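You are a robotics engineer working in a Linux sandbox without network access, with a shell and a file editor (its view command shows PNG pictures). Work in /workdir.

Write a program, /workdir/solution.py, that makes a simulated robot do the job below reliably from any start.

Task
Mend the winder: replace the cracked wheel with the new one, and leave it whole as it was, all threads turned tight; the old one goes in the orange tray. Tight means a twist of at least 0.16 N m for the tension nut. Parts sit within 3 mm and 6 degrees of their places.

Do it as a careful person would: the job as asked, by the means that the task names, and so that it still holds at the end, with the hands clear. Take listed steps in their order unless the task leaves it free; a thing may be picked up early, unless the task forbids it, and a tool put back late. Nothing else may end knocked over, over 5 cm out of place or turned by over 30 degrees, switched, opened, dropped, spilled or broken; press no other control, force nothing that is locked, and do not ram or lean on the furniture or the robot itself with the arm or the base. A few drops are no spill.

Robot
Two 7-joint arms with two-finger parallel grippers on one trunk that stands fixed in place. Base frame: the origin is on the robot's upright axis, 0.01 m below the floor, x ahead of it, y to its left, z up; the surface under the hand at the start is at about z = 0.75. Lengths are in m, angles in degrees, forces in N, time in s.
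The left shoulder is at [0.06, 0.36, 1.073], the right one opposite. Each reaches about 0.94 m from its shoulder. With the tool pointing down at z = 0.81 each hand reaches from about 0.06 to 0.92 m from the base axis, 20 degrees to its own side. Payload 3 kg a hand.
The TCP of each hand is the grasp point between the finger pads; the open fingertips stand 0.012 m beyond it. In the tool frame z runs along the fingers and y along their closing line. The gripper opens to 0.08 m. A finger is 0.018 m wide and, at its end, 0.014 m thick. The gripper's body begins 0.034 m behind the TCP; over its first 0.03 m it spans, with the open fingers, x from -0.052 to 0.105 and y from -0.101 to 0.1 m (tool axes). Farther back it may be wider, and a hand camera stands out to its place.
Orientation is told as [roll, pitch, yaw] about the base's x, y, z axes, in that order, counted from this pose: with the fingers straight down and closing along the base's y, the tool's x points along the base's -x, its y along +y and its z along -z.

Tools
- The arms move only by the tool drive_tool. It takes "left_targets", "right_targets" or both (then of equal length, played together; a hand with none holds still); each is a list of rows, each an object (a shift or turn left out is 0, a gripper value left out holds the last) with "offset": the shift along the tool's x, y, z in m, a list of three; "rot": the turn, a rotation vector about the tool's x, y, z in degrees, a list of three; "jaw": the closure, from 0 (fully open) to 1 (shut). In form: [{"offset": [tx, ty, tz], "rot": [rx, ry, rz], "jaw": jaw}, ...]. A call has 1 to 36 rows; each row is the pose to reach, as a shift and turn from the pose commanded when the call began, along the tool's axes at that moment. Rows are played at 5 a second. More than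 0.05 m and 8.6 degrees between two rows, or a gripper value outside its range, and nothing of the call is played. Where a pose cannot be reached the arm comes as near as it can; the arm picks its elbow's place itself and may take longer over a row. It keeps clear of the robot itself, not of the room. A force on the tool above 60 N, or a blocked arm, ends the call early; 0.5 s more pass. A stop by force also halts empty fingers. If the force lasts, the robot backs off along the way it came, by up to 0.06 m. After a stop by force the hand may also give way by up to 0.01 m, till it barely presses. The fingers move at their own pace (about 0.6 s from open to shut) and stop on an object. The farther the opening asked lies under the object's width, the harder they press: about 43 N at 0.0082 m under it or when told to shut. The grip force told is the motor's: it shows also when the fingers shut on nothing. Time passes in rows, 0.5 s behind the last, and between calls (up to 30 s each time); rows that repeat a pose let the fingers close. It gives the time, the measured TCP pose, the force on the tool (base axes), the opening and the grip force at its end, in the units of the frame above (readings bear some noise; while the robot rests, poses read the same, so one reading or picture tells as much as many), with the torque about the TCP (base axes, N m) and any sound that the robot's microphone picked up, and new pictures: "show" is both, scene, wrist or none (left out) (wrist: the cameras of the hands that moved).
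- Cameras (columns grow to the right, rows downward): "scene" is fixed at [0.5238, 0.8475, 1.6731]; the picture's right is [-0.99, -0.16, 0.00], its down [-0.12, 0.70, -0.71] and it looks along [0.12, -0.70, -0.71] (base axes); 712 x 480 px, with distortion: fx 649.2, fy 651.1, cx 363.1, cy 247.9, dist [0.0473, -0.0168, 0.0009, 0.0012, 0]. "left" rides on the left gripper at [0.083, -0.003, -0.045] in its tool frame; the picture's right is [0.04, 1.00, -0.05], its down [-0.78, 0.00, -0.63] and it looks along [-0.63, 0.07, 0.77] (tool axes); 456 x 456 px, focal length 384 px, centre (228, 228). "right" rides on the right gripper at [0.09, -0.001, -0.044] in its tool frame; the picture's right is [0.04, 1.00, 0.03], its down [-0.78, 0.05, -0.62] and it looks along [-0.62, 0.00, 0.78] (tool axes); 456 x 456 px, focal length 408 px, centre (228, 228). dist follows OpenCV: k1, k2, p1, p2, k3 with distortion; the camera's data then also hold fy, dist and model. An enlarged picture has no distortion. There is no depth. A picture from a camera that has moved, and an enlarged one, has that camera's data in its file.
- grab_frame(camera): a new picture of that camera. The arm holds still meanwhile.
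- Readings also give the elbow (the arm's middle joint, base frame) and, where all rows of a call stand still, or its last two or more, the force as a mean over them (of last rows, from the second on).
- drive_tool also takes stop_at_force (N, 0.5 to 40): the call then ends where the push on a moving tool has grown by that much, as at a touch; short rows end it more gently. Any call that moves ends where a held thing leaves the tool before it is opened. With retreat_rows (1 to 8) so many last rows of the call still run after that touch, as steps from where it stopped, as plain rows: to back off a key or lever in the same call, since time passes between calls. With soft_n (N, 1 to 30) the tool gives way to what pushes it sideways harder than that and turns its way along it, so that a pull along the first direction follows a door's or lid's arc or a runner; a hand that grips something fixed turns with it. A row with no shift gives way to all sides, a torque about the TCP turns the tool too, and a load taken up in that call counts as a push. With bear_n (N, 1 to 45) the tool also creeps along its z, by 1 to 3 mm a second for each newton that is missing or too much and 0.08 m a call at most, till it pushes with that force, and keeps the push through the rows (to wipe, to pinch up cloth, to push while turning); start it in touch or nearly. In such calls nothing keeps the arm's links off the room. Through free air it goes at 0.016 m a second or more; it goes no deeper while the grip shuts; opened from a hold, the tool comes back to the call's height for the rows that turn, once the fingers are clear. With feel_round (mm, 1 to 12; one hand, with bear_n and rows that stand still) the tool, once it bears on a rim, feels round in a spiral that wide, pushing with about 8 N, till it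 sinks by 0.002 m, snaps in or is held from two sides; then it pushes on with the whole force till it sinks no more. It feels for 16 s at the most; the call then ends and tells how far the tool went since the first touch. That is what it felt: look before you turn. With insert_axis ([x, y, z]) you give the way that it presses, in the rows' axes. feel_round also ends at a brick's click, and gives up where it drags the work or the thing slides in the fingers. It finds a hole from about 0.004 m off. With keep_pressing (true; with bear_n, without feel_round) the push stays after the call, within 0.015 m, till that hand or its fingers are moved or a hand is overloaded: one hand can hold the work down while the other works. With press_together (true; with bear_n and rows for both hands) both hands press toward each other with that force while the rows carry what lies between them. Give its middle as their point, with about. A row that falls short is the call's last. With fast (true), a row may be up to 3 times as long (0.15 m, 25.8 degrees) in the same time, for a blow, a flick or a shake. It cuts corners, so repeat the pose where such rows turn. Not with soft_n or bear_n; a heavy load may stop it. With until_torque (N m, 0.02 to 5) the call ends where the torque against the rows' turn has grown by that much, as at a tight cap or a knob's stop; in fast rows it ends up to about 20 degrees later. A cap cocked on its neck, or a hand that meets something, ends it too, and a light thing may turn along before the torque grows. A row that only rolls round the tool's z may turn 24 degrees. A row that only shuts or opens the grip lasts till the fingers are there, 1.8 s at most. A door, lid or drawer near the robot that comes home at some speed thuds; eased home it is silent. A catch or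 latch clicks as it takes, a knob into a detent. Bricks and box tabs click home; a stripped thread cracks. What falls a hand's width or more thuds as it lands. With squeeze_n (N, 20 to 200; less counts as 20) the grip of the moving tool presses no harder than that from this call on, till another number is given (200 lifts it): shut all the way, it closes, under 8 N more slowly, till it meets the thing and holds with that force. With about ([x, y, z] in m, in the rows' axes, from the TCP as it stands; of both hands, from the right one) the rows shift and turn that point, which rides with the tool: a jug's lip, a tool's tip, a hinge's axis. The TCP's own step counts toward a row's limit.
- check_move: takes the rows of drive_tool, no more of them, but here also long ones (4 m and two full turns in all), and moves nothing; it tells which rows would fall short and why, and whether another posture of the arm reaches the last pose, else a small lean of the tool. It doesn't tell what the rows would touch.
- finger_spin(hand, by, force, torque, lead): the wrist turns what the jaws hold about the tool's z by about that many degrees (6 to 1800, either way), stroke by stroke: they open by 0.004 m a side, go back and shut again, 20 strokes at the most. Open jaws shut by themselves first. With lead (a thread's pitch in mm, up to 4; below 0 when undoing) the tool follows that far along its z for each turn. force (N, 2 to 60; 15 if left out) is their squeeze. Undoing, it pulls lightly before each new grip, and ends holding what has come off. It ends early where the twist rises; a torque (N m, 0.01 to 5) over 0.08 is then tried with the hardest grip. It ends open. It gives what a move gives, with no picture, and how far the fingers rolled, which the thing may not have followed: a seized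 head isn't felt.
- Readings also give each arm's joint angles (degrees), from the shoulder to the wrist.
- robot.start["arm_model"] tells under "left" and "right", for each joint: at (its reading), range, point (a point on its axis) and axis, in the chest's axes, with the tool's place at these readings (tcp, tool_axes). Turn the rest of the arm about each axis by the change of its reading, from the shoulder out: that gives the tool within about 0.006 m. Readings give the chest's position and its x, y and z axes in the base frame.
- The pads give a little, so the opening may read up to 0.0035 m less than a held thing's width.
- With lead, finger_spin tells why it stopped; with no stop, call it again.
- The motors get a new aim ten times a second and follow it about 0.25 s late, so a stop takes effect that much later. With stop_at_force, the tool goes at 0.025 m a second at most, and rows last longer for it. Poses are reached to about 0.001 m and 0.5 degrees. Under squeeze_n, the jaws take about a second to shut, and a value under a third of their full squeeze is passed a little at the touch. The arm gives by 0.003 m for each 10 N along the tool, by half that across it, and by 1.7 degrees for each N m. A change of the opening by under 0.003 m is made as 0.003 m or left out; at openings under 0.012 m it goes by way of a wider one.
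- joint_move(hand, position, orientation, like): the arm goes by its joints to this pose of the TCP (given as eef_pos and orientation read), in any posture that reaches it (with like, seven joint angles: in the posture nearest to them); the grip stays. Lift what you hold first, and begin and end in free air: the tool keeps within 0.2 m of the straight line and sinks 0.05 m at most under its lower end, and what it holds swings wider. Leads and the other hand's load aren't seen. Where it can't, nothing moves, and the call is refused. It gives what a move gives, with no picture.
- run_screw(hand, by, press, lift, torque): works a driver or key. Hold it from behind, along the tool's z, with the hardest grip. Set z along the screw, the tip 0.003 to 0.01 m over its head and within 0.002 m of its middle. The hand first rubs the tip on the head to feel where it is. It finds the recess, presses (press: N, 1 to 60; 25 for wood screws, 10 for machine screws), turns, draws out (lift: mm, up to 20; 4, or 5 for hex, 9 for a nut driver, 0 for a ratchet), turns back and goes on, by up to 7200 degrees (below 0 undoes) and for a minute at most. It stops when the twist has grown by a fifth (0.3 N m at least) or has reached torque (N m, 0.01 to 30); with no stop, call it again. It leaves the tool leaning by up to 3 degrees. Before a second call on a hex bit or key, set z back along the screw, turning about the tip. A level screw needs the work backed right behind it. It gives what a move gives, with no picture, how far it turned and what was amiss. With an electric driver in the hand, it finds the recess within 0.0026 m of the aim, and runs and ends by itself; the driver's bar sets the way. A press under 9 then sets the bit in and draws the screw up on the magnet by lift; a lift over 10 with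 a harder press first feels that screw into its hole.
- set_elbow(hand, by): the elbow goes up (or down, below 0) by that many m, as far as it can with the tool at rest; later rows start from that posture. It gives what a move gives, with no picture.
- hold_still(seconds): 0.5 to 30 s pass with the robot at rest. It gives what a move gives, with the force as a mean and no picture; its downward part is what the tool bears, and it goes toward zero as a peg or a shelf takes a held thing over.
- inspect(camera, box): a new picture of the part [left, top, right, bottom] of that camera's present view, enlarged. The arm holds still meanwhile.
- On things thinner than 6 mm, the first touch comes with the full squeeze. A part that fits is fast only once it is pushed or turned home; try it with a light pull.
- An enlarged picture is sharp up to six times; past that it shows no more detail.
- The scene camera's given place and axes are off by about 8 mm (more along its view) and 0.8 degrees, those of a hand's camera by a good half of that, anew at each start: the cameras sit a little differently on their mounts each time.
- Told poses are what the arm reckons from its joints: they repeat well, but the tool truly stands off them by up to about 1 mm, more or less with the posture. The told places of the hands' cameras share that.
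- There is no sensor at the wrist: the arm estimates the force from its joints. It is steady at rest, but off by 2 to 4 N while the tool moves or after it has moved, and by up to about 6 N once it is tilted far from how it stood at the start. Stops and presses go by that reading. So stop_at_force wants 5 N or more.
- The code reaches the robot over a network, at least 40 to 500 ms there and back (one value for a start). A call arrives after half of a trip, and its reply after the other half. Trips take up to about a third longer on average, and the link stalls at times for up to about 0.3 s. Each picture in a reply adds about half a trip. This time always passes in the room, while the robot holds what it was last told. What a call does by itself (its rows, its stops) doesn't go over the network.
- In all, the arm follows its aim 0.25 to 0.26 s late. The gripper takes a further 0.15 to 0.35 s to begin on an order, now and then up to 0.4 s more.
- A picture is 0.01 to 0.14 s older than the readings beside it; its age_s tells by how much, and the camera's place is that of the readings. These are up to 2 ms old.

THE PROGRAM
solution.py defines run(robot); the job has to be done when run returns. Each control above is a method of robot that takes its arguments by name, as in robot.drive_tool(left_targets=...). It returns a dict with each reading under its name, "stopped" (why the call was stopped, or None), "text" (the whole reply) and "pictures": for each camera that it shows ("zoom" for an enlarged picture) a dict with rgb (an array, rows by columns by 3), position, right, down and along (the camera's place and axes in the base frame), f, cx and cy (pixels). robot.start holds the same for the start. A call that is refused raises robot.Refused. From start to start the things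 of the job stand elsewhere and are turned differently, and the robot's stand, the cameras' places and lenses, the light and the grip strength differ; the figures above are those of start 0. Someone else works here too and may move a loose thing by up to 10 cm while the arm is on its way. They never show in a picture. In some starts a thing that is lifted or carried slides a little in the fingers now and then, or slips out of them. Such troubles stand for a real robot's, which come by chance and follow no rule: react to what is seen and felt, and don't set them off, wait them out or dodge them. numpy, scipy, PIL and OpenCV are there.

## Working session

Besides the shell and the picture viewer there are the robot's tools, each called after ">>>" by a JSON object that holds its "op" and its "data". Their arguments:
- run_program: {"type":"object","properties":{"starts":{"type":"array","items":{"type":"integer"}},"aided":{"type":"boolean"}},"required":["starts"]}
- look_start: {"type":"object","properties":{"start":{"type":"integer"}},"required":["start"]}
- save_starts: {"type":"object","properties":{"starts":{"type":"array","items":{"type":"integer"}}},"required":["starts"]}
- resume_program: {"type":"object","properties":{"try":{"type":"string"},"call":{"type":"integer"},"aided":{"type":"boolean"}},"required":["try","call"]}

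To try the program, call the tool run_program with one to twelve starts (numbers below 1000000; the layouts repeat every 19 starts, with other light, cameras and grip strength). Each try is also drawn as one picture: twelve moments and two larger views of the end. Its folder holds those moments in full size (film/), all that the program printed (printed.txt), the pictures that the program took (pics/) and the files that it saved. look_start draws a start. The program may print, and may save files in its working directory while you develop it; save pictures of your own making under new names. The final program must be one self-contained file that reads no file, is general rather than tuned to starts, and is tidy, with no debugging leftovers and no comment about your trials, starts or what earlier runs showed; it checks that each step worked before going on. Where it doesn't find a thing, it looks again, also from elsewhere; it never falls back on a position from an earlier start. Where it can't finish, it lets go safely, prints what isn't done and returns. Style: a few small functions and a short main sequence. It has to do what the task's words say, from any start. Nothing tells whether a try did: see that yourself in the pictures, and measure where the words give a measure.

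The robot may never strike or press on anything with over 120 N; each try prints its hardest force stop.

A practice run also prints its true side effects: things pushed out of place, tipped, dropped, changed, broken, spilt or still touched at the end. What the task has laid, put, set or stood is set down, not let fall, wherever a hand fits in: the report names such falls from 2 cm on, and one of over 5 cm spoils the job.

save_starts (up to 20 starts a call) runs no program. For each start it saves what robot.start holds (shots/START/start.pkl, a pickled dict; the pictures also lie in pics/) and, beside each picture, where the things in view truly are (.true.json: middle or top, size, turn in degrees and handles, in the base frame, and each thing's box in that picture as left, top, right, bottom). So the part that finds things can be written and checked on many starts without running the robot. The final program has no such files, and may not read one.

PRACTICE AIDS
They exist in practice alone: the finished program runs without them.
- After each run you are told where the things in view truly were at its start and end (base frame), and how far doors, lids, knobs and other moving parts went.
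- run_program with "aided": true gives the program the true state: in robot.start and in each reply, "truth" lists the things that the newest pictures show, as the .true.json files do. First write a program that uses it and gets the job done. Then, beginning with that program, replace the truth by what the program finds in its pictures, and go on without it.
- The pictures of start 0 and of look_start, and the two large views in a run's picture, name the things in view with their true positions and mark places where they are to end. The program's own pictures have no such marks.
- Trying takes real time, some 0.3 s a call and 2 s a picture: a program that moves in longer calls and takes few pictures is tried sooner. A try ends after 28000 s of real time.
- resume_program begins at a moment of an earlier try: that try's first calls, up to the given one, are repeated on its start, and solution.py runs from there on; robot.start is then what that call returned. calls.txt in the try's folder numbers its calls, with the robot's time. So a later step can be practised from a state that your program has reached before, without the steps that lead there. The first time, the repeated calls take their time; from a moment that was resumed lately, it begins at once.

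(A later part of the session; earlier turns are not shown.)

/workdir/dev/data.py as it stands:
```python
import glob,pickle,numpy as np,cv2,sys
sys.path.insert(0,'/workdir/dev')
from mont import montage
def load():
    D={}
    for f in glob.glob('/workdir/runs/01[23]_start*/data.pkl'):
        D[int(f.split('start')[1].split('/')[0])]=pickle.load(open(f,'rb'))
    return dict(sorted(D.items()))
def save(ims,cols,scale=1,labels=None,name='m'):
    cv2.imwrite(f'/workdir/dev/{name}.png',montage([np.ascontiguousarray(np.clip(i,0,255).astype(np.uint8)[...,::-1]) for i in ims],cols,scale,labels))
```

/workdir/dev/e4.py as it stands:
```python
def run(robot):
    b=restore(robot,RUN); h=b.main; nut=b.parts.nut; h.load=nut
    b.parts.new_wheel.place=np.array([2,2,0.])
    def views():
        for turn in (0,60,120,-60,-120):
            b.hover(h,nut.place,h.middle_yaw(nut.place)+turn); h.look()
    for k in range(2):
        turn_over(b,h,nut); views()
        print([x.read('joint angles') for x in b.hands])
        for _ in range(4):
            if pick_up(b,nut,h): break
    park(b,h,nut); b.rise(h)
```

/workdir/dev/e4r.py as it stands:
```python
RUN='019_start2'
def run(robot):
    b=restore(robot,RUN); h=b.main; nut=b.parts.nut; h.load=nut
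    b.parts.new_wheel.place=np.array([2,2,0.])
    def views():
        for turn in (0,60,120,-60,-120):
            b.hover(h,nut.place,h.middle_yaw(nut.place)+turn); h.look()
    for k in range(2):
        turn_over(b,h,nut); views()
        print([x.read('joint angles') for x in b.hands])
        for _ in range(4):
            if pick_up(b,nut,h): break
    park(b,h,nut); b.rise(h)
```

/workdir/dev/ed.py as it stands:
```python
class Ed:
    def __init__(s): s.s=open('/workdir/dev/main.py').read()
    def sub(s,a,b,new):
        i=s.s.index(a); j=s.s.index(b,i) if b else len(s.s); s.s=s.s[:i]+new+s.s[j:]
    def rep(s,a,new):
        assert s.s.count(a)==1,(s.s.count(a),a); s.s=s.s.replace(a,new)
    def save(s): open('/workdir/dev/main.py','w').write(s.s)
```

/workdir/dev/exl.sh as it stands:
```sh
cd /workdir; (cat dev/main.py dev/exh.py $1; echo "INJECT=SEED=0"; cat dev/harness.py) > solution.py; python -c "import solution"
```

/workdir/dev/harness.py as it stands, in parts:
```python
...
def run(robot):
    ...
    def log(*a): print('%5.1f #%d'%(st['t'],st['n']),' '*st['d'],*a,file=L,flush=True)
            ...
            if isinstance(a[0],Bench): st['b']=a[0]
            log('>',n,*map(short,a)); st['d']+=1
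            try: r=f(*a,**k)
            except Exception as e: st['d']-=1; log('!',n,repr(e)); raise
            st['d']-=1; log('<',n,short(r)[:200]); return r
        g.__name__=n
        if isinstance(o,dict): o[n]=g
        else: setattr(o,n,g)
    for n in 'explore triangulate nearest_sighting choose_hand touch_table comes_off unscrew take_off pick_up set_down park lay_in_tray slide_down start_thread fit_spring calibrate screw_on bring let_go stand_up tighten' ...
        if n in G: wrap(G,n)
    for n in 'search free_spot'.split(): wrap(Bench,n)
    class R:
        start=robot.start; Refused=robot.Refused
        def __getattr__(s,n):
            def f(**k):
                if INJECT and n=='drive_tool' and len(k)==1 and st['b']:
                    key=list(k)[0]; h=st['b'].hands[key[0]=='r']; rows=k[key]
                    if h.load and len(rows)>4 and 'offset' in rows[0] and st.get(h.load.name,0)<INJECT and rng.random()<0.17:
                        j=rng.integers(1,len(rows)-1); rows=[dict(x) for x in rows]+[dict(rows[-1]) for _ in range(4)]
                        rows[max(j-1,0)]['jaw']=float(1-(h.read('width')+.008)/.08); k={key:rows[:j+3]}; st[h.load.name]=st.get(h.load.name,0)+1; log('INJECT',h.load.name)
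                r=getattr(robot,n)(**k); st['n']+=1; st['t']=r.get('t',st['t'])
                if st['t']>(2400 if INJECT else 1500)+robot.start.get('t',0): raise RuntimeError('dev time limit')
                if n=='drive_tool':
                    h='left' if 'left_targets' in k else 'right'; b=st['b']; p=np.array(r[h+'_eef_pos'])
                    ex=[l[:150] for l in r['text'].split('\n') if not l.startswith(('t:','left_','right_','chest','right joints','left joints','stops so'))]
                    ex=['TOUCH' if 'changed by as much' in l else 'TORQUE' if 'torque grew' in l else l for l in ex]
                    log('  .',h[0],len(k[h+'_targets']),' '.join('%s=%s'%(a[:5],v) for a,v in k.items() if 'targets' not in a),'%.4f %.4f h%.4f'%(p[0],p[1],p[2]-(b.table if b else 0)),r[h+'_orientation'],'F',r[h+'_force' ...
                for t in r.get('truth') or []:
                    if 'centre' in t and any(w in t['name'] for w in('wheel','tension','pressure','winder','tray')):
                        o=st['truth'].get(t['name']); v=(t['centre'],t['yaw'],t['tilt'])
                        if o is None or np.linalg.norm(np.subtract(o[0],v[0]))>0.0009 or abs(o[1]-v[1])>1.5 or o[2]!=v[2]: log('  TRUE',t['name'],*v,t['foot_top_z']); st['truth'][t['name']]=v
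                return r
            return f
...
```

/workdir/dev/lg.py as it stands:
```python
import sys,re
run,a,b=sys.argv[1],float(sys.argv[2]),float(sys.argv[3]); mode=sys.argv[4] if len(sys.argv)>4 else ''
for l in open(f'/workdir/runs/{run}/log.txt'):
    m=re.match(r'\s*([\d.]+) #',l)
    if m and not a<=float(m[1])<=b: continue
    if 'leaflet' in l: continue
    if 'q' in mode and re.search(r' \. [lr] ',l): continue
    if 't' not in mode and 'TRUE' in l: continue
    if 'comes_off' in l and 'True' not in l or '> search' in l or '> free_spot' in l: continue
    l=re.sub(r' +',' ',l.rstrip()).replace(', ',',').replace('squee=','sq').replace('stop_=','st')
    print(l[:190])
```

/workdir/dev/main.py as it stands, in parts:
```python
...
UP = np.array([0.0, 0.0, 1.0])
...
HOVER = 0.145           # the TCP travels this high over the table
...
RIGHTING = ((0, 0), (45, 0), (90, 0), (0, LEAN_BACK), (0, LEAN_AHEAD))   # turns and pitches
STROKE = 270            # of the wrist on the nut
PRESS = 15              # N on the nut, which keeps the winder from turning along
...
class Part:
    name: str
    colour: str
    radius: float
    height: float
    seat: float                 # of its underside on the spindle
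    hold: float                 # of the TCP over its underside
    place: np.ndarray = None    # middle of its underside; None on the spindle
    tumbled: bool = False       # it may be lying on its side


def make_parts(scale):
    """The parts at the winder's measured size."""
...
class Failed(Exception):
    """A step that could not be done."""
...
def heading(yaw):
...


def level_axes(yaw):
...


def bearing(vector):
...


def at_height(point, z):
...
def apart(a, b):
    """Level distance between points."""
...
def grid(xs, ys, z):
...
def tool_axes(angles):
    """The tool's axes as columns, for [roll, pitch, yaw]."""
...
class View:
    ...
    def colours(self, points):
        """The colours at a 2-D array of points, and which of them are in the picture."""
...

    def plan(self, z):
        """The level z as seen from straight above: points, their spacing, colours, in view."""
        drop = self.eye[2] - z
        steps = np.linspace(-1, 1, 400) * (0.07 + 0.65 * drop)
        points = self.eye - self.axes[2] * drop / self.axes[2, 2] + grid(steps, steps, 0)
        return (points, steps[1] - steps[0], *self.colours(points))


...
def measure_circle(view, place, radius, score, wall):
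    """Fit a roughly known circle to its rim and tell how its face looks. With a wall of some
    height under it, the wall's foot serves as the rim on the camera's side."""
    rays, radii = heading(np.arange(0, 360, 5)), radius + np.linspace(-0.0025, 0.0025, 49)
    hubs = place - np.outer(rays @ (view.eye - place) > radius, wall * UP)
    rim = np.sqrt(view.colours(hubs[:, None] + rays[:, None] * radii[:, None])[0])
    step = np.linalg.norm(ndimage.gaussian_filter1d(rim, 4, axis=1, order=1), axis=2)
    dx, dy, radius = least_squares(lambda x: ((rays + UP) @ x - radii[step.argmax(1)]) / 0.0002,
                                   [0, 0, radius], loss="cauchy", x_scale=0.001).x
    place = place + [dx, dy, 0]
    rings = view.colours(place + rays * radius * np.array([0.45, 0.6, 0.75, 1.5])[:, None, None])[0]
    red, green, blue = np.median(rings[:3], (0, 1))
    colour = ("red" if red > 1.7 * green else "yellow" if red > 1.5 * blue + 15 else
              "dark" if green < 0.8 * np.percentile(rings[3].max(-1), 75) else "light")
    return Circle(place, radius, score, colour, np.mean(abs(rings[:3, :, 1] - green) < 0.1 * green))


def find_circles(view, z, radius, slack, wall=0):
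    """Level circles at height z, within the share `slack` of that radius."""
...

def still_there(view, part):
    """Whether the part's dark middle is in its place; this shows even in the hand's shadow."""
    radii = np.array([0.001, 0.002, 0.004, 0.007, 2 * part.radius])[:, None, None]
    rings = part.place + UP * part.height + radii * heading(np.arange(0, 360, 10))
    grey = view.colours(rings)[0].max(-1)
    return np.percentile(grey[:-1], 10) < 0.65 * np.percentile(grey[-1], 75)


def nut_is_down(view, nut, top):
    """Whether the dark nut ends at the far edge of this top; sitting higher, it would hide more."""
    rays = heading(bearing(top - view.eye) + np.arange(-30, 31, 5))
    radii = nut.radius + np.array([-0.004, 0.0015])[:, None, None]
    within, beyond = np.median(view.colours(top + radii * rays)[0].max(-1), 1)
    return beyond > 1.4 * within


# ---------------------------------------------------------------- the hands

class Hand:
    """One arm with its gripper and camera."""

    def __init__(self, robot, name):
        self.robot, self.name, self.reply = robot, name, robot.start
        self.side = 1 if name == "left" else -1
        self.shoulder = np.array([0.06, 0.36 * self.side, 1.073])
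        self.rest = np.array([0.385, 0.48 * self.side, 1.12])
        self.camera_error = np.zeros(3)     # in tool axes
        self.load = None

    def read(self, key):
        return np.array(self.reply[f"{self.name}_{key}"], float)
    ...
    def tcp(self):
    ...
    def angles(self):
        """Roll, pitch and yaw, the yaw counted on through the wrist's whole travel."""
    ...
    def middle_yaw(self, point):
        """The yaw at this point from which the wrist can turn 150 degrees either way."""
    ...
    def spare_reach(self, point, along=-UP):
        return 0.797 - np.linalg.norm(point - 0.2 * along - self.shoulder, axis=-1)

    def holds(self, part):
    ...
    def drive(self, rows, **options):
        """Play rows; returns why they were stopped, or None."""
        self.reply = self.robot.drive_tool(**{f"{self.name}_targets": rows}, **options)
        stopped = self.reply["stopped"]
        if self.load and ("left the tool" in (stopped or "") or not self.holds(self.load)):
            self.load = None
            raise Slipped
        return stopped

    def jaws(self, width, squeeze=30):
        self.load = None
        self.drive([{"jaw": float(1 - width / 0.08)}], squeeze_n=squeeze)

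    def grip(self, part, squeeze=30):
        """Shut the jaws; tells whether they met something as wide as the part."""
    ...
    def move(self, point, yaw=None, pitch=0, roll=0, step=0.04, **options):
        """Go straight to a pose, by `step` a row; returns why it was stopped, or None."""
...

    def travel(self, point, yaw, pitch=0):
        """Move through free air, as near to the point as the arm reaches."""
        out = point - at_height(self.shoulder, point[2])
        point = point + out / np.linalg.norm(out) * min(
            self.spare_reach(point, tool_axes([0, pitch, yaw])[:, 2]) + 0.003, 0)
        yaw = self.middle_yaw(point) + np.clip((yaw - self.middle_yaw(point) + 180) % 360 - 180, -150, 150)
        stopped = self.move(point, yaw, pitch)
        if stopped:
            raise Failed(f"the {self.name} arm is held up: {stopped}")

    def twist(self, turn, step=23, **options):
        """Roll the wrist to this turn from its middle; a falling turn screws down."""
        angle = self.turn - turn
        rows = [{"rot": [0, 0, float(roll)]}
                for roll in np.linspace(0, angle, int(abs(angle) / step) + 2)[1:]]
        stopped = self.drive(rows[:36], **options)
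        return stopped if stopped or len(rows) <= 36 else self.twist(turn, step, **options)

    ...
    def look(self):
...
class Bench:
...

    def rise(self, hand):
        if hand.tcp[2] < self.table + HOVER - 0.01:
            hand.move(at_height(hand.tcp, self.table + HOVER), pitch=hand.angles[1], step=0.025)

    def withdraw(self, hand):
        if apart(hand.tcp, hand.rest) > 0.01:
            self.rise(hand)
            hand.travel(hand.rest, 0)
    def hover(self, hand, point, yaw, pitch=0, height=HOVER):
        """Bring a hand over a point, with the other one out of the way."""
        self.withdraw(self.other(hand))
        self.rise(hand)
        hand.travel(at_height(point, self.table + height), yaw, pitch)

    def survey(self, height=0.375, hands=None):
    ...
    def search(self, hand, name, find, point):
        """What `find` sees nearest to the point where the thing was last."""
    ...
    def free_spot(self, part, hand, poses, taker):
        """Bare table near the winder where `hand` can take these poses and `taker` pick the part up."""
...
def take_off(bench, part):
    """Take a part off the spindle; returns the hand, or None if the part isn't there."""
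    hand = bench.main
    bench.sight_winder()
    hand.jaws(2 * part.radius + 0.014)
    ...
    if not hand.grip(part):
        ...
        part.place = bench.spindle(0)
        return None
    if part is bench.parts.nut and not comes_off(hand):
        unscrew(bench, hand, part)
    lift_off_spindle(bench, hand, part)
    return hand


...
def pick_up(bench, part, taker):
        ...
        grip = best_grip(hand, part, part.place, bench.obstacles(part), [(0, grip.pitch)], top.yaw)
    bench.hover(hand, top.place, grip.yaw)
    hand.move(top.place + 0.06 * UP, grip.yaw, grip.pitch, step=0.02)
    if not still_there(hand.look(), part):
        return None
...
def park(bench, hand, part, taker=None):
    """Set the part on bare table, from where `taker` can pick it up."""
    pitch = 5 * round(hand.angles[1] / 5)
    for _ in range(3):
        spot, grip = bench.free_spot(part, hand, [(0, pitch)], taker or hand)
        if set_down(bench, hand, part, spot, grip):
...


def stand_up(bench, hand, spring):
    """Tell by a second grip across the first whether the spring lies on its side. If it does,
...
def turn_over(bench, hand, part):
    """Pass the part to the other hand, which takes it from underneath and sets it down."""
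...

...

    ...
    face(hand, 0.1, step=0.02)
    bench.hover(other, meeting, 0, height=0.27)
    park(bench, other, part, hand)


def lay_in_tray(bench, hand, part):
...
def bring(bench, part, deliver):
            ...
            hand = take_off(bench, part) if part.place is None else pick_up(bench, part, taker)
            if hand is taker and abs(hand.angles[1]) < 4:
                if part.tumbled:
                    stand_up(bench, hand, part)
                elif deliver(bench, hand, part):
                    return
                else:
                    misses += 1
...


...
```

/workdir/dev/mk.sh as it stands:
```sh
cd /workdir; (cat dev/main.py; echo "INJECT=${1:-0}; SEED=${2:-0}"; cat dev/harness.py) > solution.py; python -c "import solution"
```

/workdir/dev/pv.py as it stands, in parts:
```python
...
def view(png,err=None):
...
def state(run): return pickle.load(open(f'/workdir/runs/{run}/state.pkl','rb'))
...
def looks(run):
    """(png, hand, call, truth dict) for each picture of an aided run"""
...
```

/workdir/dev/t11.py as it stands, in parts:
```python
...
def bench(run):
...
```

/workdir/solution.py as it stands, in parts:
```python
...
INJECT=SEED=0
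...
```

```bash
cd /workdir && python - <<'E'
import sys; sys.path.insert(0,'dev')
from ed import Ed
e=Ed()
e.rep('''        return 0.797 - np.linalg.norm(point - 0.2 * along - self.shoulder, axis=-1)
''','''        """How much farther the arm could stretch, with the fingers pointing this way."""
        arm = point - self.shoulder
        radial = np.linalg.norm(np.cross(arm, along), axis=-1)
        return 0.71 - np.hypot(np.sum(arm * along, -1) - 0.207, radial - 0.088)
''')
e.rep('''        self.load = None

    def read(''','''        self.load, self.lean = None, 0      # what is held, and at which pitch it was gripped

    def read(''')
e.rep('''            raise Slipped
        return stopped

    def jaws(self, width, squeeze=30):
        self.load = None
''','''            raise Slipped
        return "out of reach" if "out of reach" in self.reply["text"] else stopped

    def jaws(self, width, squeeze=30):
        self.load, self.lean = None, 0
''')
e.sub('''    def travel(''','''    def twist(''','''    def travel(self, point, yaw, pitch=0):
        """Move through free air, as near to the point as the arm reaches. An arm that has wound
        itself up goes by way of its resting posture."""
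        spare = self.spare_reach(point, tool_axes([0, pitch, yaw])[:, 2])
        point = point + heading(bearing(point - self.shoulder)) * min(spare + 0.003, 0)
        middle = self.middle_yaw(point)
        yaw = middle + np.clip((yaw - middle + 180) % 360 - 180, -150, 150)
        stopped = self.move(point, yaw, pitch)
        if "at its end" in self.reply["text"]:
            self.reply = self.robot.joint_move(hand=self.name, position=self.rest.tolist(),
                                               orientation=[0, 0, 0], like=RESTING_POSTURE)
            stopped = self.move(point, yaw, pitch)
        if stopped and (np.linalg.norm(self.tcp - point) > 0.02 or abs(self.angles[2] - yaw) > 5):
            raise Failed(f"the {self.name} arm is held up: {stopped}")

''')
e.rep('''STROKE = 270 ''','''RESTING_POSTURE = [0, -40, 0, 147, 0, 72, 0]
STROKE = 270 ''')
e.rep('''    def rise(self, hand):
        if hand.tcp[2] < self.table + HOVER - 0.01:
            hand.move(at_height(hand.tcp, self.table + HOVER), pitch=hand.angles[1], step=0.025)
''','''    def rise(self, hand):
        """Lift the hand to where it can travel, and set it upright."""
        if hand.tcp[2] < self.table + HOVER - 0.01:
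            hand.move(at_height(hand.tcp, self.table + HOVER), pitch=hand.angles[1], step=0.025)
        if abs(hand.angles[1]) > 4:
            hand.travel(hand.tcp, hand.angles[2])
''')
e.rep('''        hand.travel(at_height(point, self.table + height), yaw, pitch)
''','''        hand.travel(at_height(point, self.table + height), yaw)
        if pitch:
            hand.travel(at_height(point, self.table + height), yaw, pitch)
''')
e.rep('''        return None
    bench.rise(hand)
    return hand
''','''        return None
    hand.lean = grip.pitch
    bench.rise(hand)
    return hand
''')
e.rep('''    pitch = 5 * round(hand.angles[1] / 5)
''','')
e.rep("bench.free_spot(part, hand, [(0, pitch)], taker or hand)","bench.free_spot(part, hand, [(0, hand.lean)], taker or hand)")
e.rep("if hand is taker and abs(hand.angles[1]) < 4:","if hand is taker and not hand.lean:")
e.rep('''    bench.hover(other, meeting, 0, height=0.27)
''','')
e.save()
s=open('dev/harness.py').read()
s=s.replace("r[h+'_finger_force'],*ex)","r[h+'_finger_force'],'q',*np.round(r[h+'_joint angles']).astype(int),*ex)")
open('dev/harness.py','w').write(s)
s=open('dev/lg.py').read()
s=s.replace("    l=re.sub(r' +'","    if 'j' not in mode: l=re.sub(r' q( -?\\d+){7}','',l)\n    l=re.sub(r' +'")
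open('dev/lg.py','w').write(s)
E
(echo "RUN='019_start2'"; cat dev/e4.py) > dev/e4r.py; sh dev/exl.sh dev/e4r.py
```

```text
(no output)
```

>>> {"op": "resume_program", "data": {"try": "019_start2", "call": 113, "aided": true}}

```text
start 2: the program ran to its end; ended at 375 s after 81 calls; force stops 0; side effects: none; picture: runs/028_start2/film.png
truly, at the start (base frame, m): bobbin winder middle [0.763, 0.165, 0.801], turned -86.0 degrees; new wheel middle [0.812, -0.033, 0.754], turned -18.0 degrees; pressure disc middle [0.763, 0.165, 0.819], turned -86.0 degrees; tension spring middle [0.763, 0.165, 0.833], turned -86.0 degrees; tension nut middle [0.763, 0.165, 0.851], turned -86.0 degrees; cracked wheel middle [0.763, 0.165, 0.808], turned -86.0 degrees; orange tray top [0.687, 0.377, 0.751], turned -96.0 degrees; binding nut middle [0.613, 0.566, 0.771], turned -88.0 degrees; orange tray middle [0.687, 0.377, 0.76], turned -96.0 degrees
truly, at the end (base frame, m): bobbin winder middle [0.763, 0.166, 0.801], turned -84.0 degrees; pressure disc middle [0.763, 0.166, 0.819], turned -84.0 degrees; tension nut middle [0.652, 0.154, 0.755], turned -154.0 degrees; cracked wheel middle [0.763, 0.166, 0.808], turned -84.0 degrees; orange tray top [0.687, 0.377, 0.751], turned -96.0 degrees; orange tray middle [0.687, 0.377, 0.76], turned -96.0 degrees; leaflet middle [0.951, 0.324, 0.884], turned -84.0 degrees; binding strip middle [0.724, 0.57, 0.768], turned -88.0 degrees
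[array([ -19.6,   36.5,   44.4,  107. ,  -32.4,   50.2, -144.7]), array([ 39. , -57.8, -44.8, 144.3, -36.6,  85.3,  14.5])]
[array([ -11.5,   32.5,   35. ,  107.5,  -24.7,   47.9, -149.1]), array([ -4.4, -39.7, -13. , 146.7,  -9. ,  72.8, -11.7])]
```

```bash
cd /workdir && python dev/lg.py 028_start2 0 445 j | grep -E " \. [lr] [0-9]{2} |park" | sed -E 's/ F \[.* q / q /' | cut -c1-150 | head -50
```

```text
190.8 #2 . l 11 0.7416 0.0001 h0.2708 [0.1,0.2,-0.1] q 18 50 19 53 -14 79 33
194.2 #3 . l 14 0.7417 0.0063 h0.2700 [-90.0,44.9,0.1] q -26 62 60 86 56 49 12
198.0 #4 . r 15 0.7415 -0.0656 h0.2699 [90.1,-44.9,-0.1] q 16 42 -11 88 101 88 -84
202.8 #5 . r 21 st9 0.7418 -0.0060 h0.2693 [90.1,-44.9,-0.1] q 20 44 -8 85 103 83 -83
207.8 #8 > park right nut left
211.3 #9 . l 14 0.7423 0.1056 h0.2691 [0.2,-0.4,-0.3] q 2 38 26 75 -17 70 29
214.9 #10 . l 15 0.3851 0.4810 h0.3736 [-0.1,-0.1,0.0] q -26 -38 5 147 3 71 -24
218.3 #11 . r 14 0.7418 -0.0060 h0.2698 [-0.4,-0.2,0.0] q 47 52 -37 55 28 81 17
226.5 #14 . r 22 st6 0.6530 0.1385 h0.0159 [-0.1,-0.1,10.0] q 56 72 -30 56 33 60 18 TOUCH
228.0 #15 < park True
234.4 #17 . r 19 0.3860 -0.4809 h0.3715 [0.2,0.0,0.1] q 39 -58 -45 144 -37 85 14
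237.8 #18 . l 14 0.6524 0.1377 h0.1441 [-0.3,-0.1,-65.4] q 0 29 22 108 -15 46 -36
248.5 #24 . l 24 0.6519 0.1383 h0.1453 [-0.2,-0.1,-125.4] q -10 32 33 108 -23 47 -90
256.2 #28 . l 22 0.6523 0.1373 h0.1449 [0.0,-0.2,-20.4] q 7 28 15 109 -10 44 6
265.6 #34 . l 22 st6 0.6493 0.1391 h0.0136 [0.0,-0.1,-20.5] q 10 42 11 107 -14 32 9
276.3 #39 . l 14 0.7419 0.0065 h0.2695 [-89.8,44.6,0.4] q -20 56 50 86 66 55 8
279.9 #40 . r 15 0.7417 -0.0655 h0.2700 [90.0,-45.1,0.1] q 137 -93 -93 93 0 40 -50
284.7 #41 . r 21 st9 0.7422 -0.0060 h0.2698 [89.9,-45.1,0.0] q 145 -87 -97 90 13 36 -57
290.8 #44 > park right nut[0.6495 0.1383 0.747 ] left
294.2 #45 . l 14 0.7437 0.1059 h0.2684 [-0.1,0.0,0.3] q 8 37 17 74 -11 70 26
297.8 #46 . l 15 0.3859 0.4807 h0.3745 [0.1,0.1,-0.1] q -17 -38 -3 147 -2 72 -19
301.0 #47 . r 14 0.7424 -0.0067 h0.2691 [10.1,-5.2,-0.5] q 164 -73 -94 69 -71 82 52 right hand out of reach,approached as far as the arm can: row 12 (
310.8 #49 . r 17 0.7427 -0.0064 h0.2664 [-0.3,0.0,0.1] q 22 48 11 56 -8 77 30
319.1 #52 . r 22 st6 0.6519 0.1388 h0.0144 [0.0,0.0,10.3] q 34 68 11 57 -12 56 35 TOUCH
320.3 #53 < park True
326.9 #55 . r 19 0.3839 -0.4785 h0.3754 [-0.2,0.3,0.0] q -4 -40 -13 147 -9 73 -12
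330.3 #56 . l 14 0.6522 0.1382 h0.1450 [-0.2,0.0,-65.6] q 8 28 14 108 -9 45 -39
341.0 #62 . l 24 0.6521 0.1383 h0.1449 [0.0,0.1,-125.7] q -2 30 24 108 -17 46 -94
348.7 #66 . l 22 0.6515 0.1379 h0.1451 [-0.1,-0.1,-20.5] q 14 27 7 109 -4 44 3
360.3 #74 . l 22 st6 0.6517 0.1381 h0.0141 [-0.3,-0.3,-20.5] q 15 42 5 107 -6 31 4
364.1 #76 > park left nut[0.6511 0.1376 0.747 ]
371.2 #79 . l 21 st6 0.6522 0.1543 h0.0139 [-0.1,0.1,-19.1] q 14 42 5 108 -6 31 4 TOUCH
372.7 #80 < park True
```

```bash
cd /workdir && python - <<'E'
import sys; sys.path.insert(0,'dev')
from ed import Ed
e=Ed()
e.sub('def turn_over(','def lay_in_tray(','''def turn_over(bench, hand, part):
    """Pass the part to the other hand, which takes it from underneath and sets it down."""
    def post(one, gap):
        return np.array([max(bench.winder.place[0] - 0.05, 0.5),
                         one.side * (part.hold - part.height / 2 + gap), bench.table + 0.3])

    def face(one, gap, **options):
        if one.move(post(one, gap), 0, 45 * one.side, -90 * one.side, **options):
            raise Failed(f"the {part.name} cannot be passed from hand to hand")

    other = bench.other(hand)
    other.jaws(2 * part.radius + 0.014)
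    for one in (hand, other):
        one.travel(post(one, 0.16), 0)
    face(hand, 0)
    face(other, 0.06)
    face(other, 0, step=0.003, stop_at_force=9)
    if not other.grip(part):
        raise Slipped
    hand.jaws(2 * part.radius + 0.014)
    face(hand, 0.16, step=0.02)
    park(bench, other, part, hand)


''')
e.save()
E
cat > dev/t14.py <<'E'
"""dataset: loose flat nut in any view"""
import sys; sys.path.insert(0,'/workdir/dev')
from pv import *
from data import save
import cv2
def collect(name='nut',batches=('019','022','023','025','026','027','028','029','030','031')):
    out=[]
    for d in sum((sorted(glob.glob(f'/workdir/runs/{a}_start*')) for a in batches),[]):
        run=d.split('/')[-1]; s=state(run); part=getattr(M.make_parts(s['scale']),name); seen=set()
        for png,hand,call,T in looks(run):
            if part.name not in T: continue
            c,yaw,tilt=T[part.name]; lev=c[2]-s['table']-part.height/2
            if abs(lev)>0.002 or 2<tilt<178: continue
            v=view(png,s['err'][hand]); c=M.at_height(c,s['table']); key=tuple((np.r_[v.eye,c]*100).round())+(tilt>90,)
            if key not in seen and v.colours(c+M.UP*part.height+0.02*M.heading(np.arange(0,360,30))[None])[1].all() and v.eye[2]-c[2]<0.38: out.append((run,v,part,c,tilt,png)); seen.add(key)
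    return out
if __name__=='__main__':
    S=collect(); pickle.dump(S,open('/tmp/nuts.pkl','wb')); print(len(S),sum(s[4]>90 for s in S))
E
head -3 runs/028_start2/calls.txt; sed -n 112,118p runs/028_start2/calls.txt; ls runs/028_start2/pics | head -8
```

```text
1 2.7 s drive_tool
2 3.9 s drive_tool
3 4.0 s grab_frame
112 183.6 s drive_tool
113 185.6 s drive_tool
114 187.8 s drive_tool
115 190.8 s drive_tool
116 194.2 s drive_tool
117 198.0 s drive_tool
118 202.8 s drive_tool
163_left.json
163_left.png
165_left.json
165_left.png
168_left.json
168_left.png
170_left.json
170_left.png
```

```bash
cd /workdir && python - <<'E'
s=open('dev/pv.py').read()
s=s.replace("    ev=[]\n","""    total=int(open(d+'/calls.txt').read().split('\\n')[-2].split()[0]); n=int(re.search(r'#(\\d+)',[l for l in open(d+'/log.txt') if 'END cpu' in l][0])[1])
    if total-n>20: calls=[c-(total-n) for c in calls if c>total-n]; pics=pics[-len(calls):]
    ev=[]
""")
open('dev/pv.py','w').write(s)
E
python dev/t14.py; cat > dev/t15.py <<'E'
import sys; sys.path.insert(0,'/workdir/dev')
from t14 import *
S=pickle.load(open('/tmp/nuts.pkl','rb'))
def crop(v,part,c,n=150):
    R=M.level_axes(M.bearing(c-v.eye)); st=np.linspace(-.022,.022,n); g=M.grid(-st,-st,0)[...,:2]@R+c+M.UP*part.height
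    return np.ascontiguousarray(255*(v.colours(g)[0]/255)**0.7)
if __name__=='__main__':
    F=[s for s in S if s[4]>90 and s[1].eye[2]-s[3][2]<0.22]
    save([crop(*s[1:4]) for s in F],8,1,['%s %.0f'%(s[0][1:].replace('start',''),100*(s[1].eye[2]-s[3][2])) for s in F])
E
python dev/t15.py
```

```text
220 38
```

View /workdir/dev/m.png

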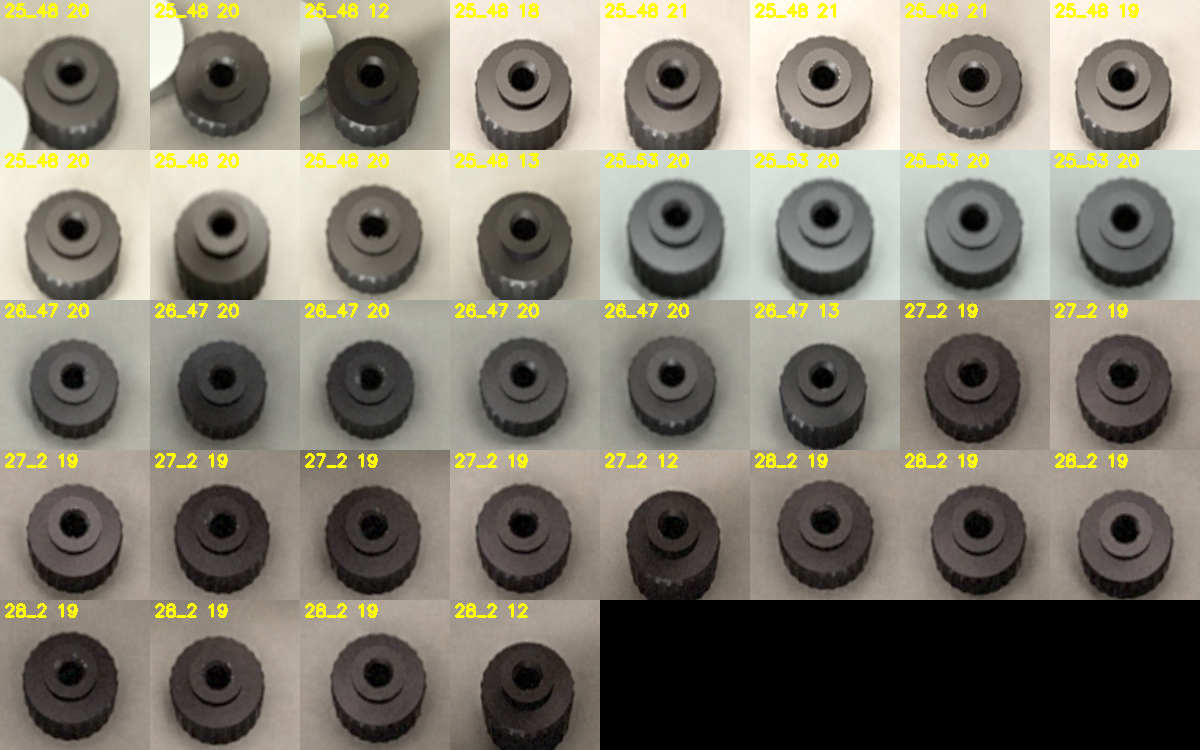

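```bash
cd /workdir && cat > dev/t16.py <<'E'
import sys; sys.path.insert(0,'/workdir/dev')
from t15 import *
from main import *
def hole(view,top):
    steps=np.linspace(-0.007,0.007,57); points=top+grid(steps,steps,0)
    grey=ndimage.gaussian_filter(view.colours(points)[0].mean(-1),2)
    dark=grey<(grey.min()+np.median(grey))/2
    return points[dark].mean(0),grey.min()/np.median(grey),np.sqrt(dark.sum()/np.pi)*.25
def hub(view,nut,top):
    rays=heading(bearing(view.eye-top)+np.arange(-50,51,5)); radii=nut.radius*np.linspace(0.4,0.75,15)[:,None,None]
    p=view.colours(top+radii*rays)[0].mean((1,2))
    return (p/np.maximum.accumulate(p)).min()
R=[]
for run,v,part,c,tilt,png in S:
    h=v.eye[2]-c[2]
    cs=[x for x in find_circles(v,c[2]+part.height,part.radius,0.06,part.height) if apart(x.place,c)<0.008]
    x=max(cs,key=lambda x:x.score) if cs else None
    top,dk,rad=hole(v,x.place if x else c+UP*part.height)
    e=level_axes(bearing(c-v.eye))@(c-top)*1e3
    R.append((run,h,apart(c,v.eye)/h,tilt>90,x.score if x else 0,x.radius/part.radius if x else 0,x.colour if x else '',dk,rad,e[0],e[1],hub(v,part,top)))
pickle.dump(R,open('/tmp/R.pkl','wb'))
np.set_printoptions(precision=2,suppress=True,linewidth=200)
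for lo,hi in((0,.15),(.15,.21),(.21,.4)):
  for fl in (0,1):
    X=[r for r in R if lo<r[1]<=hi and r[3]==fl and r[2]<0.8]
    if not X: continue
    print('h',lo,hi,'flip',fl,len(X),'dark',sum(r[6]=='dark' for r in X),'ok',sum(r[6]=='dark' and r[4]>.68 and abs(r[5]-1)<.085 for r in X))
    for k,n in((4,'score'),(5,'rad'),(7,'holedark'),(8,'holerad'),(9,'ex'),(11,'hub')): print('   ',n,np.percentile([r[k] for r in X],[0,5,25,50,75,95,100]))
E
python dev/t16.py
```

```text
h 0 0.15 flip 0 31 dark 31 ok 27
    score [0.75 0.78 0.82 0.83 0.84 0.87 0.88]
    rad [0.86 0.86 0.92 0.94 0.96 0.97 1.02]
    holedark [0.   0.   0.01 0.02 0.03 0.04 0.05]
    holerad [3.26 3.27 3.42 3.57 3.76 4.05 4.15]
    ex [-2.05 -1.43 -0.52  0.74  1.18  1.7   1.95]
    hub [0.55 0.67 0.93 0.98 0.99 1.   1.  ]
h 0 0.15 flip 1 5 dark 5 ok 3
    score [0.82 0.82 0.83 0.85 0.86 0.86 0.86]
    rad [0.89 0.89 0.9  0.93 0.93 1.   1.02]
    holedark [0.   0.01 0.01 0.02 0.02 0.03 0.03]
    holerad [3.47 3.47 3.5  3.9  4.55 4.55 4.55]
    ex [0.48 0.69 1.53 3.02 3.56 3.76 3.8 ]
    hub [0.43 0.47 0.62 0.72 1.   1.   1.  ]
h 0.15 0.21 flip 0 99 dark 99 ok 75
    score [0.8  0.84 0.86 0.88 0.9  0.94 0.96]
    rad [0.85 0.87 0.92 0.99 1.01 1.04 1.07]
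    holedark [0.   0.   0.01 0.01 0.01 0.03 0.04]
    holerad [3.33 3.41 3.62 3.77 3.94 4.17 4.21]
    ex [-2.39 -1.33 -0.42  0.22  0.69  1.22  2.58]
    hub [0.79 0.91 0.96 0.98 0.99 1.   1.  ]
h 0.15 0.21 flip 1 29 dark 29 ok 27
    score [0.85 0.88 0.91 0.94 0.96 0.97 0.98]
    rad [0.85 0.89 0.99 1.   1.01 1.03 1.05]
    holedark [0.   0.   0.01 0.01 0.01 0.03 0.04]
    holerad [3.36 3.48 3.69 4.   4.17 4.31 4.44]
    ex [-1.9  -1.87  0.32  0.78  1.57  2.61  2.93]
    hub [0.11 0.11 0.14 0.18 0.33 0.41 0.57]
h 0.21 0.4 flip 0 33 dark 33 ok 29
    score [0.79 0.81 0.86 0.89 0.92 0.96 0.97]
    rad [0.86 0.86 0.99 1.03 1.04 1.07 1.07]
    holedark [0.   0.   0.01 0.01 0.01 0.03 0.05]
    holerad [3.28 3.3  3.41 3.55 3.78 4.06 4.27]
    ex [-2.19 -1.8  -1.04 -0.32  0.07  0.7   1.72]
    hub [0.94 0.96 0.97 0.98 0.99 1.   1.  ]
h 0.21 0.4 flip 1 2 dark 2 ok 2
    score [0.94 0.94 0.94 0.94 0.95 0.95 0.95]
    rad [1.01 1.01 1.02 1.03 1.04 1.05 1.06]
    holedark [0.01 0.01 0.01 0.01 0.01 0.01 0.01]
    holerad [3.22 3.24 3.3  3.38 3.45 3.52 3.53]
    ex [0.25 0.29 0.44 0.63 0.82 0.97 1.01]
    hub [0.3  0.3  0.33 0.36 0.4  0.42 0.43]
```

```bash
cd /workdir && python - <<'E'
import sys; sys.path.insert(0,'dev')
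from ed import Ed
e=Ed()
e.sub('def find_part(','def still_there(','''def find_nut(view, nut, support):
    """The nut: a dark circle, whose black hole tells its middle best."""
    steps, found = np.linspace(-0.009, 0.009, 73), []
    for circle in find_circles(view, support + nut.height, nut.radius, 0.06, nut.height):
        points = circle.place + grid(steps, steps, 0)
        grey = ndimage.gaussian_filter(view.colours(points)[0].mean(-1), 2)
        hole = ndimage.binary_opening(grey < 0.4 * np.median(grey), iterations=8)
        if circle.colour == "dark" and 0.8 < circle.radius / nut.radius < 1.1 and hole.any():
            found.append(circle._replace(place=points[hole].mean(0)))
    return found


def find_part(view, part, support):
    """The part's top, supposing that it rests at the height `support`."""
    if part.colour == "dark":
        return (find_nut if part.name == "tension nut" else find_spring)(view, part, support)
    return [c for c in find_circles(view, support + part.height, part.radius, 0.06)
            if c.score > 0.68 and abs(c.radius / part.radius - 1) < 0.085
            and c.colour == part.colour and (c.colour != "light" or c.plain > 0.8)]


def hub_is_up(view, nut, top):
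    """Whether the nut lies upside down: the wall of its hub then shows as a dark arc."""
    rays = heading(bearing(view.eye - top) + np.arange(-50, 51, 5))
    radii = nut.radius * np.linspace(0.4, 0.75, 15)[:, None, None]
    profile = view.colours(top + radii * rays)[0].mean((1, 2))
    return any(profile < 0.7 * np.maximum.accumulate(profile))


''')
e.save()
E
cat > dev/t16.py <<'E'
import sys; sys.path.insert(0,'/workdir/dev')
from t15 import *
from main import *
def hub(view,nut,top):
    rays=heading(bearing(view.eye-top)+np.arange(-50,51,5)); radii=nut.radius*np.linspace(0.4,0.75,15)[:,None,None]
    p=view.colours(top+radii*rays)[0].mean((1,2))
    return (p/np.maximum.accumulate(p)).min()
R=[];FP=[]
for run,v,part,c,tilt,png in S:
    h=v.eye[2]-c[2]; f=find_nut(v,part,c[2]); cs=[x for x in f if apart(x.place,c)<0.008]
    FP+=[(run,v,part,x) for x in f if apart(x.place,c)>=0.008]
    if not cs: print('miss',run,png[-14:],round(h,2),round(apart(c,v.eye)/h,2)); continue
    x=cs[0]; e=level_axes(bearing(c-v.eye))@(c-x.place)*1e3; cal=state(run)['err']['left' if 'left' in png[-10:] else 'right'].any()
    R.append((run,h,apart(c,v.eye)/h,tilt>90,x.score,e[0]*cal,e[1]*cal,hub(v,part,x.place)))
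np.set_printoptions(precision=2,suppress=True,linewidth=200)
for lo,hi in((0,.15),(.15,.21),(.21,.4)):
  for fl in (0,1):
    X=[r for r in R if lo<r[1]<=hi and r[3]==fl]
    print('h',lo,hi,'flip',fl,len(X))
    for k,n in((4,'score'),(5,'ex'),(7,'hub')): print('   ',n,np.percentile([r[k] for r in X],[0,5,25,50,75,95,100]))
print(len(FP))
if FP: save([crop(v,p,x.place-UP*p.height) for r,v,p,x in FP[:24]],8,1,['%s %.2f'%(r[1:].replace('start',''),x.score) for r,v,p,x in FP[:24]])
E
python dev/t16.py
```

```text
h 0 0.15 flip 0 31
    score [0.75 0.78 0.82 0.83 0.84 0.87 0.88]
    ex [-1.95 -1.36 -0.49  0.8   1.19  1.85  1.97]
    hub [0.55 0.67 0.94 0.98 0.99 1.   1.  ]
h 0 0.15 flip 1 5
    score [0.82 0.82 0.83 0.85 0.86 0.86 0.86]
    ex [0.5  0.53 0.66 0.79 0.88 1.28 1.38]
    hub [0.12 0.12 0.13 0.15 0.43 0.66 0.72]
h 0.15 0.21 flip 0 108
    score [0.8  0.84 0.86 0.88 0.9  0.94 0.96]
    ex [-2.32 -1.22 -0.38  0.22  0.72  1.3   2.68]
    hub [0.79 0.91 0.96 0.98 0.99 1.   1.  ]
h 0.15 0.21 flip 1 31
    score [0.83 0.86 0.9  0.93 0.95 0.97 0.98]
    ex [-2.76 -2.29 -0.19  0.26  0.71  1.26  1.29]
    hub [0.13 0.14 0.16 0.22 0.31 0.4  0.59]
h 0.21 0.4 flip 0 43
    score [0.79 0.81 0.86 0.88 0.9  0.96 0.97]
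    ex [-2.1  -1.7  -0.59 -0.15  0.4   0.96  1.87]
    hub [0.94 0.96 0.97 0.98 0.99 0.99 1.  ]
h 0.21 0.4 flip 1 2
    score [0.94 0.94 0.94 0.94 0.95 0.95 0.95]
    ex [-0.01  0.01  0.06  0.12  0.18  0.23  0.24]
    hub [0.37 0.37 0.38 0.39 0.4  0.42 0.42]
36
```

View /workdir/dev/m.png

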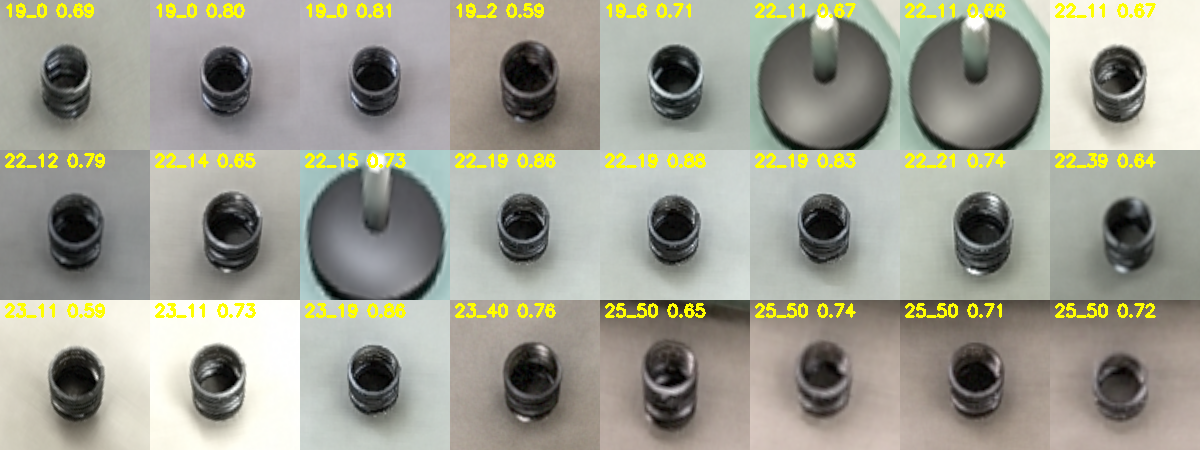

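```bash
cd /workdir && cat >> dev/t16.py <<'E'
for r in R:
    if (not r[3] and r[7]<0.92) or (r[3] and r[7]>0.42) or (abs(r[5])>1.4 and .15<r[1]<.21 and r[2]<.55): print(r[0],*np.round(r[1:],2))
E
python dev/t16.py | tail -n +26
```

```text
019_start1 0.2 0.43 0.0 0.89 -1.68 -0.52 0.79
019_start2 0.12 0.77 0.0 0.82 1.97 -0.48 0.73
019_start2 0.12 0.77 0.0 0.84 1.62 -1.18 0.68
019_start2 0.19 0.49 0.0 0.86 0.54 -0.3 0.9
019_start6 0.12 0.69 0.0 0.81 0.88 0.14 0.55
019_start7 0.2 0.47 0.0 0.89 -0.61 0.46 0.91
022_start14 0.19 0.44 0.0 0.84 -0.07 -0.25 0.9
023_start41 0.12 0.71 0.0 0.75 0.85 -1.17 0.67
023_start44 0.19 0.47 0.0 0.9 0.17 -0.07 0.92
023_start47 0.19 0.35 0.0 0.9 1.43 0.27 0.93
023_start47 0.13 0.71 0.0 0.82 1.59 -1.16 0.76
025_start13 0.19 0.52 0.0 0.89 0.35 1.16 0.9
025_start48 0.2 0.37 1.0 0.85 0.26 -0.94 0.59
025_start48 0.12 0.61 1.0 0.85 0.5 -1.14 0.72
025_start48 0.13 0.75 1.0 0.86 1.38 -0.27 0.43
025_start49 0.13 0.76 0.0 0.82 1.09 0.05 0.85
025_start50 0.2 0.41 0.0 0.93 1.42 2.11 0.95
025_start53 0.2 0.49 1.0 0.91 -1.73 -0.34 0.38
025_start53 0.2 0.45 1.0 0.93 -1.87 0.09 0.4
025_start53 0.2 0.45 0.0 0.88 -2.03 0.18 0.96
025_start54 0.19 0.5 0.0 0.93 1.44 0.77 1.0
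025_start56 0.19 0.45 0.0 0.9 -0.04 0.26 0.85
026_start47 0.13 0.71 0.0 0.83 1.41 -0.77 0.76
```

```bash
cd /workdir && cat > dev/t17.py <<'E'
import sys; sys.path.insert(0,'/workdir/dev')
from t15 import *
from main import *
def hub(view,nut,top):
    rays=heading(bearing(view.eye-top)+np.arange(-50,51,5)); radii=nut.radius*np.linspace(0.4,0.85,19)[:,None,None]
    p=view.colours(top+radii*rays)[0].mean((1,2))
    return (p/np.minimum(np.maximum.accumulate(p),np.maximum.accumulate(p[::-1])[::-1])).min()
R=[]
for run,v,part,c,tilt,png in S:
    for x in find_nut(v,part,c[2]):
        g=v.colours(x.place+part.radius*np.array([0.1,0.42,0.78,1.5])[:,None,None]*heading(np.arange(0,360,10)))[0].max(-1)
        R.append((apart(x.place,c)<0.008,tilt>90,v.eye[2]-c[2],np.median(g[0])/np.median(g[1]),np.median(g[2])/np.percentile(g[3],75),np.median(g[2])/np.median(g[1]),hub(v,part,x.place)))
R=np.array(R); np.set_printoptions(precision=2,suppress=True,linewidth=200)
for n,m in(('tp',R[:,0]>0),('fp',R[:,0]==0)):
    for k in (3,4,5): print(n,k,np.percentile(R[m,k],[0,2,10,25,50,75,90,98,100]))
for fl in (0,1): print('hub',fl,np.percentile(R[(R[:,0]>0)&(R[:,1]==fl)&(R[:,2]>.15),6],[0,2,10,50,90,98,100]))
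E
python dev/t17.py
```

```text
tp 3 [0.   0.01 0.01 0.01 0.02 0.04 0.05 0.09 0.1 ]
tp 4 [0.09 0.15 0.23 0.29 0.37 0.45 0.52 0.63 0.75]
tp 5 [0.77 0.81 0.91 0.96 0.98 0.99 1.02 1.06 1.21]
fp 3 [0.03 0.04 0.06 0.08 0.1  0.15 0.34 1.3  2.85]
fp 4 [0.39 0.48 0.58 0.76 0.82 0.87 0.93 1.02 1.11]
fp 5 [1.05 1.12 1.18 2.27 3.32 3.97 4.49 8.57 8.75]
hub 0 [0.93 0.97 0.97 0.99 1.   1.   1.  ]
hub 1 [0.13 0.14 0.15 0.28 0.44 0.64 0.65]
```

```bash
cd /workdir && python - <<'E'
import sys; sys.path.insert(0,'dev')
from ed import Ed
e=Ed()
e.rep('''    def plan(self, z):''','''    def rings(self, middle, radii, angles=range(0, 360, 5)):
        """The colours along level arcs round a point, one row for each radius."""
        return self.colours(middle + np.multiply.outer(radii, heading(angles)))[0]

    def plan(self, z):''')
e.rep('''    rings = view.colours(place + rays * radius * np.array([0.45, 0.6, 0.75, 1.5])[:, None, None])[0]
''','''    rings = view.rings(place, radius * np.array([0.45, 0.6, 0.75, 1.5]))
''')
e.sub('def find_nut(','def find_part(','''def find_nut(view, nut, support):
    """The nut: an even, dark face round a black hole, which tells its middle best."""
    steps, found = np.linspace(-0.009, 0.009, 73), []
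    for circle in find_circles(view, support + nut.height, nut.radius, 0.06, nut.height):
        points = circle.place + grid(steps, steps, 0)
        grey = ndimage.gaussian_filter(view.colours(points)[0].mean(-1), 2)
        black = ndimage.binary_opening(grey < 0.4 * np.median(grey), iterations=8)
        if circle.colour == "dark" and 0.8 < circle.radius / nut.radius < 1.1 and black.any():
            middle = points[black].mean(0)
            rings = view.rings(middle, nut.radius * np.array([0.1, 0.42, 0.78]))
            hole, inner, outer = np.median(rings.max(-1), 1)
            if hole < 0.25 * inner and outer < 1.4 * inner and circle.score > 0.68:
                found.append(circle._replace(place=middle))
    return found


''')
e.sub('def hub_is_up(','# ---------------------------------------------------------------- the hands','''def still_there(view, part):
    """Whether the part's dark middle is in its place; this shows even in the hand's shadow."""
    top = part.place + UP * part.height
    grey = view.rings(top, [0.001, 0.002, 0.004, 0.007, 2 * part.radius]).max(-1)
    return np.percentile(grey[:-1], 10) < 0.65 * np.percentile(grey[-1], 75)


def hub_is_up(view, nut, top):
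    """Whether the nut lies upside down: the wall of its hub then shows as a dark arc."""
    near_side = bearing(view.eye - top) + np.arange(-50, 51, 5)
    grey = view.rings(top, nut.radius * np.linspace(0.4, 0.85, 19), near_side).mean((1, 2))
    return any(grey[k] < 0.8 * min(grey[:k].max(), grey[k:].max()) for k in range(1, len(grey)))


def nut_is_down(view, nut, top):
    """Whether the dark nut ends at the far edge of this top; sitting higher, it would hide more."""
    far_side = bearing(top - view.eye) + np.arange(-30, 31, 5)
    rings = view.rings(top, [nut.radius - 0.004, nut.radius + 0.0015], far_side)
    within, beyond = np.median(rings.max(-1), 1)
    return beyond > 1.4 * within


''')
e.rep('''    tumbled: bool = False       # it may be lying on its side
''','''    tumbled: bool = False       # the spring may be lying on its side
    inverted: bool = False      # the nut lies upside down
''')
e.rep('''    bench.hover(hand, top.place, grip.yaw)
''','''    bench.hover(hand, top.place, grip.yaw)
    part.inverted = part is bench.parts.nut and hub_is_up(hand.look(), part, top.place)
''')
e.rep('''                    stand_up(bench, hand, part)
''','''                    stand_up(bench, hand, part)
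                elif part.inverted:
                    turn_over(bench, hand, part)
''')
e.save()
s=open('dev/harness.py').read()
s=s.replace("stand_up tighten'","stand_up tighten turn_over hub_is_up'")
s=s.replace("    class R:\n","""    if INJECT==-1:
        pk=G['park']
        def park1(b,h,p,*a):
            if p is b.parts.nut and not st.get('flipped'): st['flipped']=1; G['turn_over'](b,h,p); return True
            return pk(b,h,p,*a)
        G['park']=park1
    class R:
""")
open('dev/harness.py','w').write(s)
s=open('dev/sm.py').read()
s=s.replace("    tq=[]\n","        if '> turn_over' in l: ev.append(f'{t}:turn_over')\n        if 'at its end' in l: ev.append(f'{t}:JOINT')\n        elif 'out of reach' in l: ev.append(f'{t}:short')\n    tq=[]\n")
open('dev/sm.py','w').write(s)
E
cat > dev/t18.py <<'E'
import sys; sys.path.insert(0,'/workdir/dev')
from t15 import *
from main import *
import collections; C=collections.Counter()
for run,v,part,c,tilt,png in S:
    f=find_nut(v,part,c[2]); t=[x for x in f if apart(x.place,c)<0.008]; C['fp']+=len(f)-len(t); C['miss']+=not t
    if t and v.eye[2]-c[2]>.15: C[tilt>90,hub_is_up(v,part,t[0].place)]+=1
print(C)
E
python dev/t18.py; sh dev/mk.sh -1
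```

```text
Counter({(False, False): 151, (True, True): 33, 'fp': 0, 'miss': 0})
```

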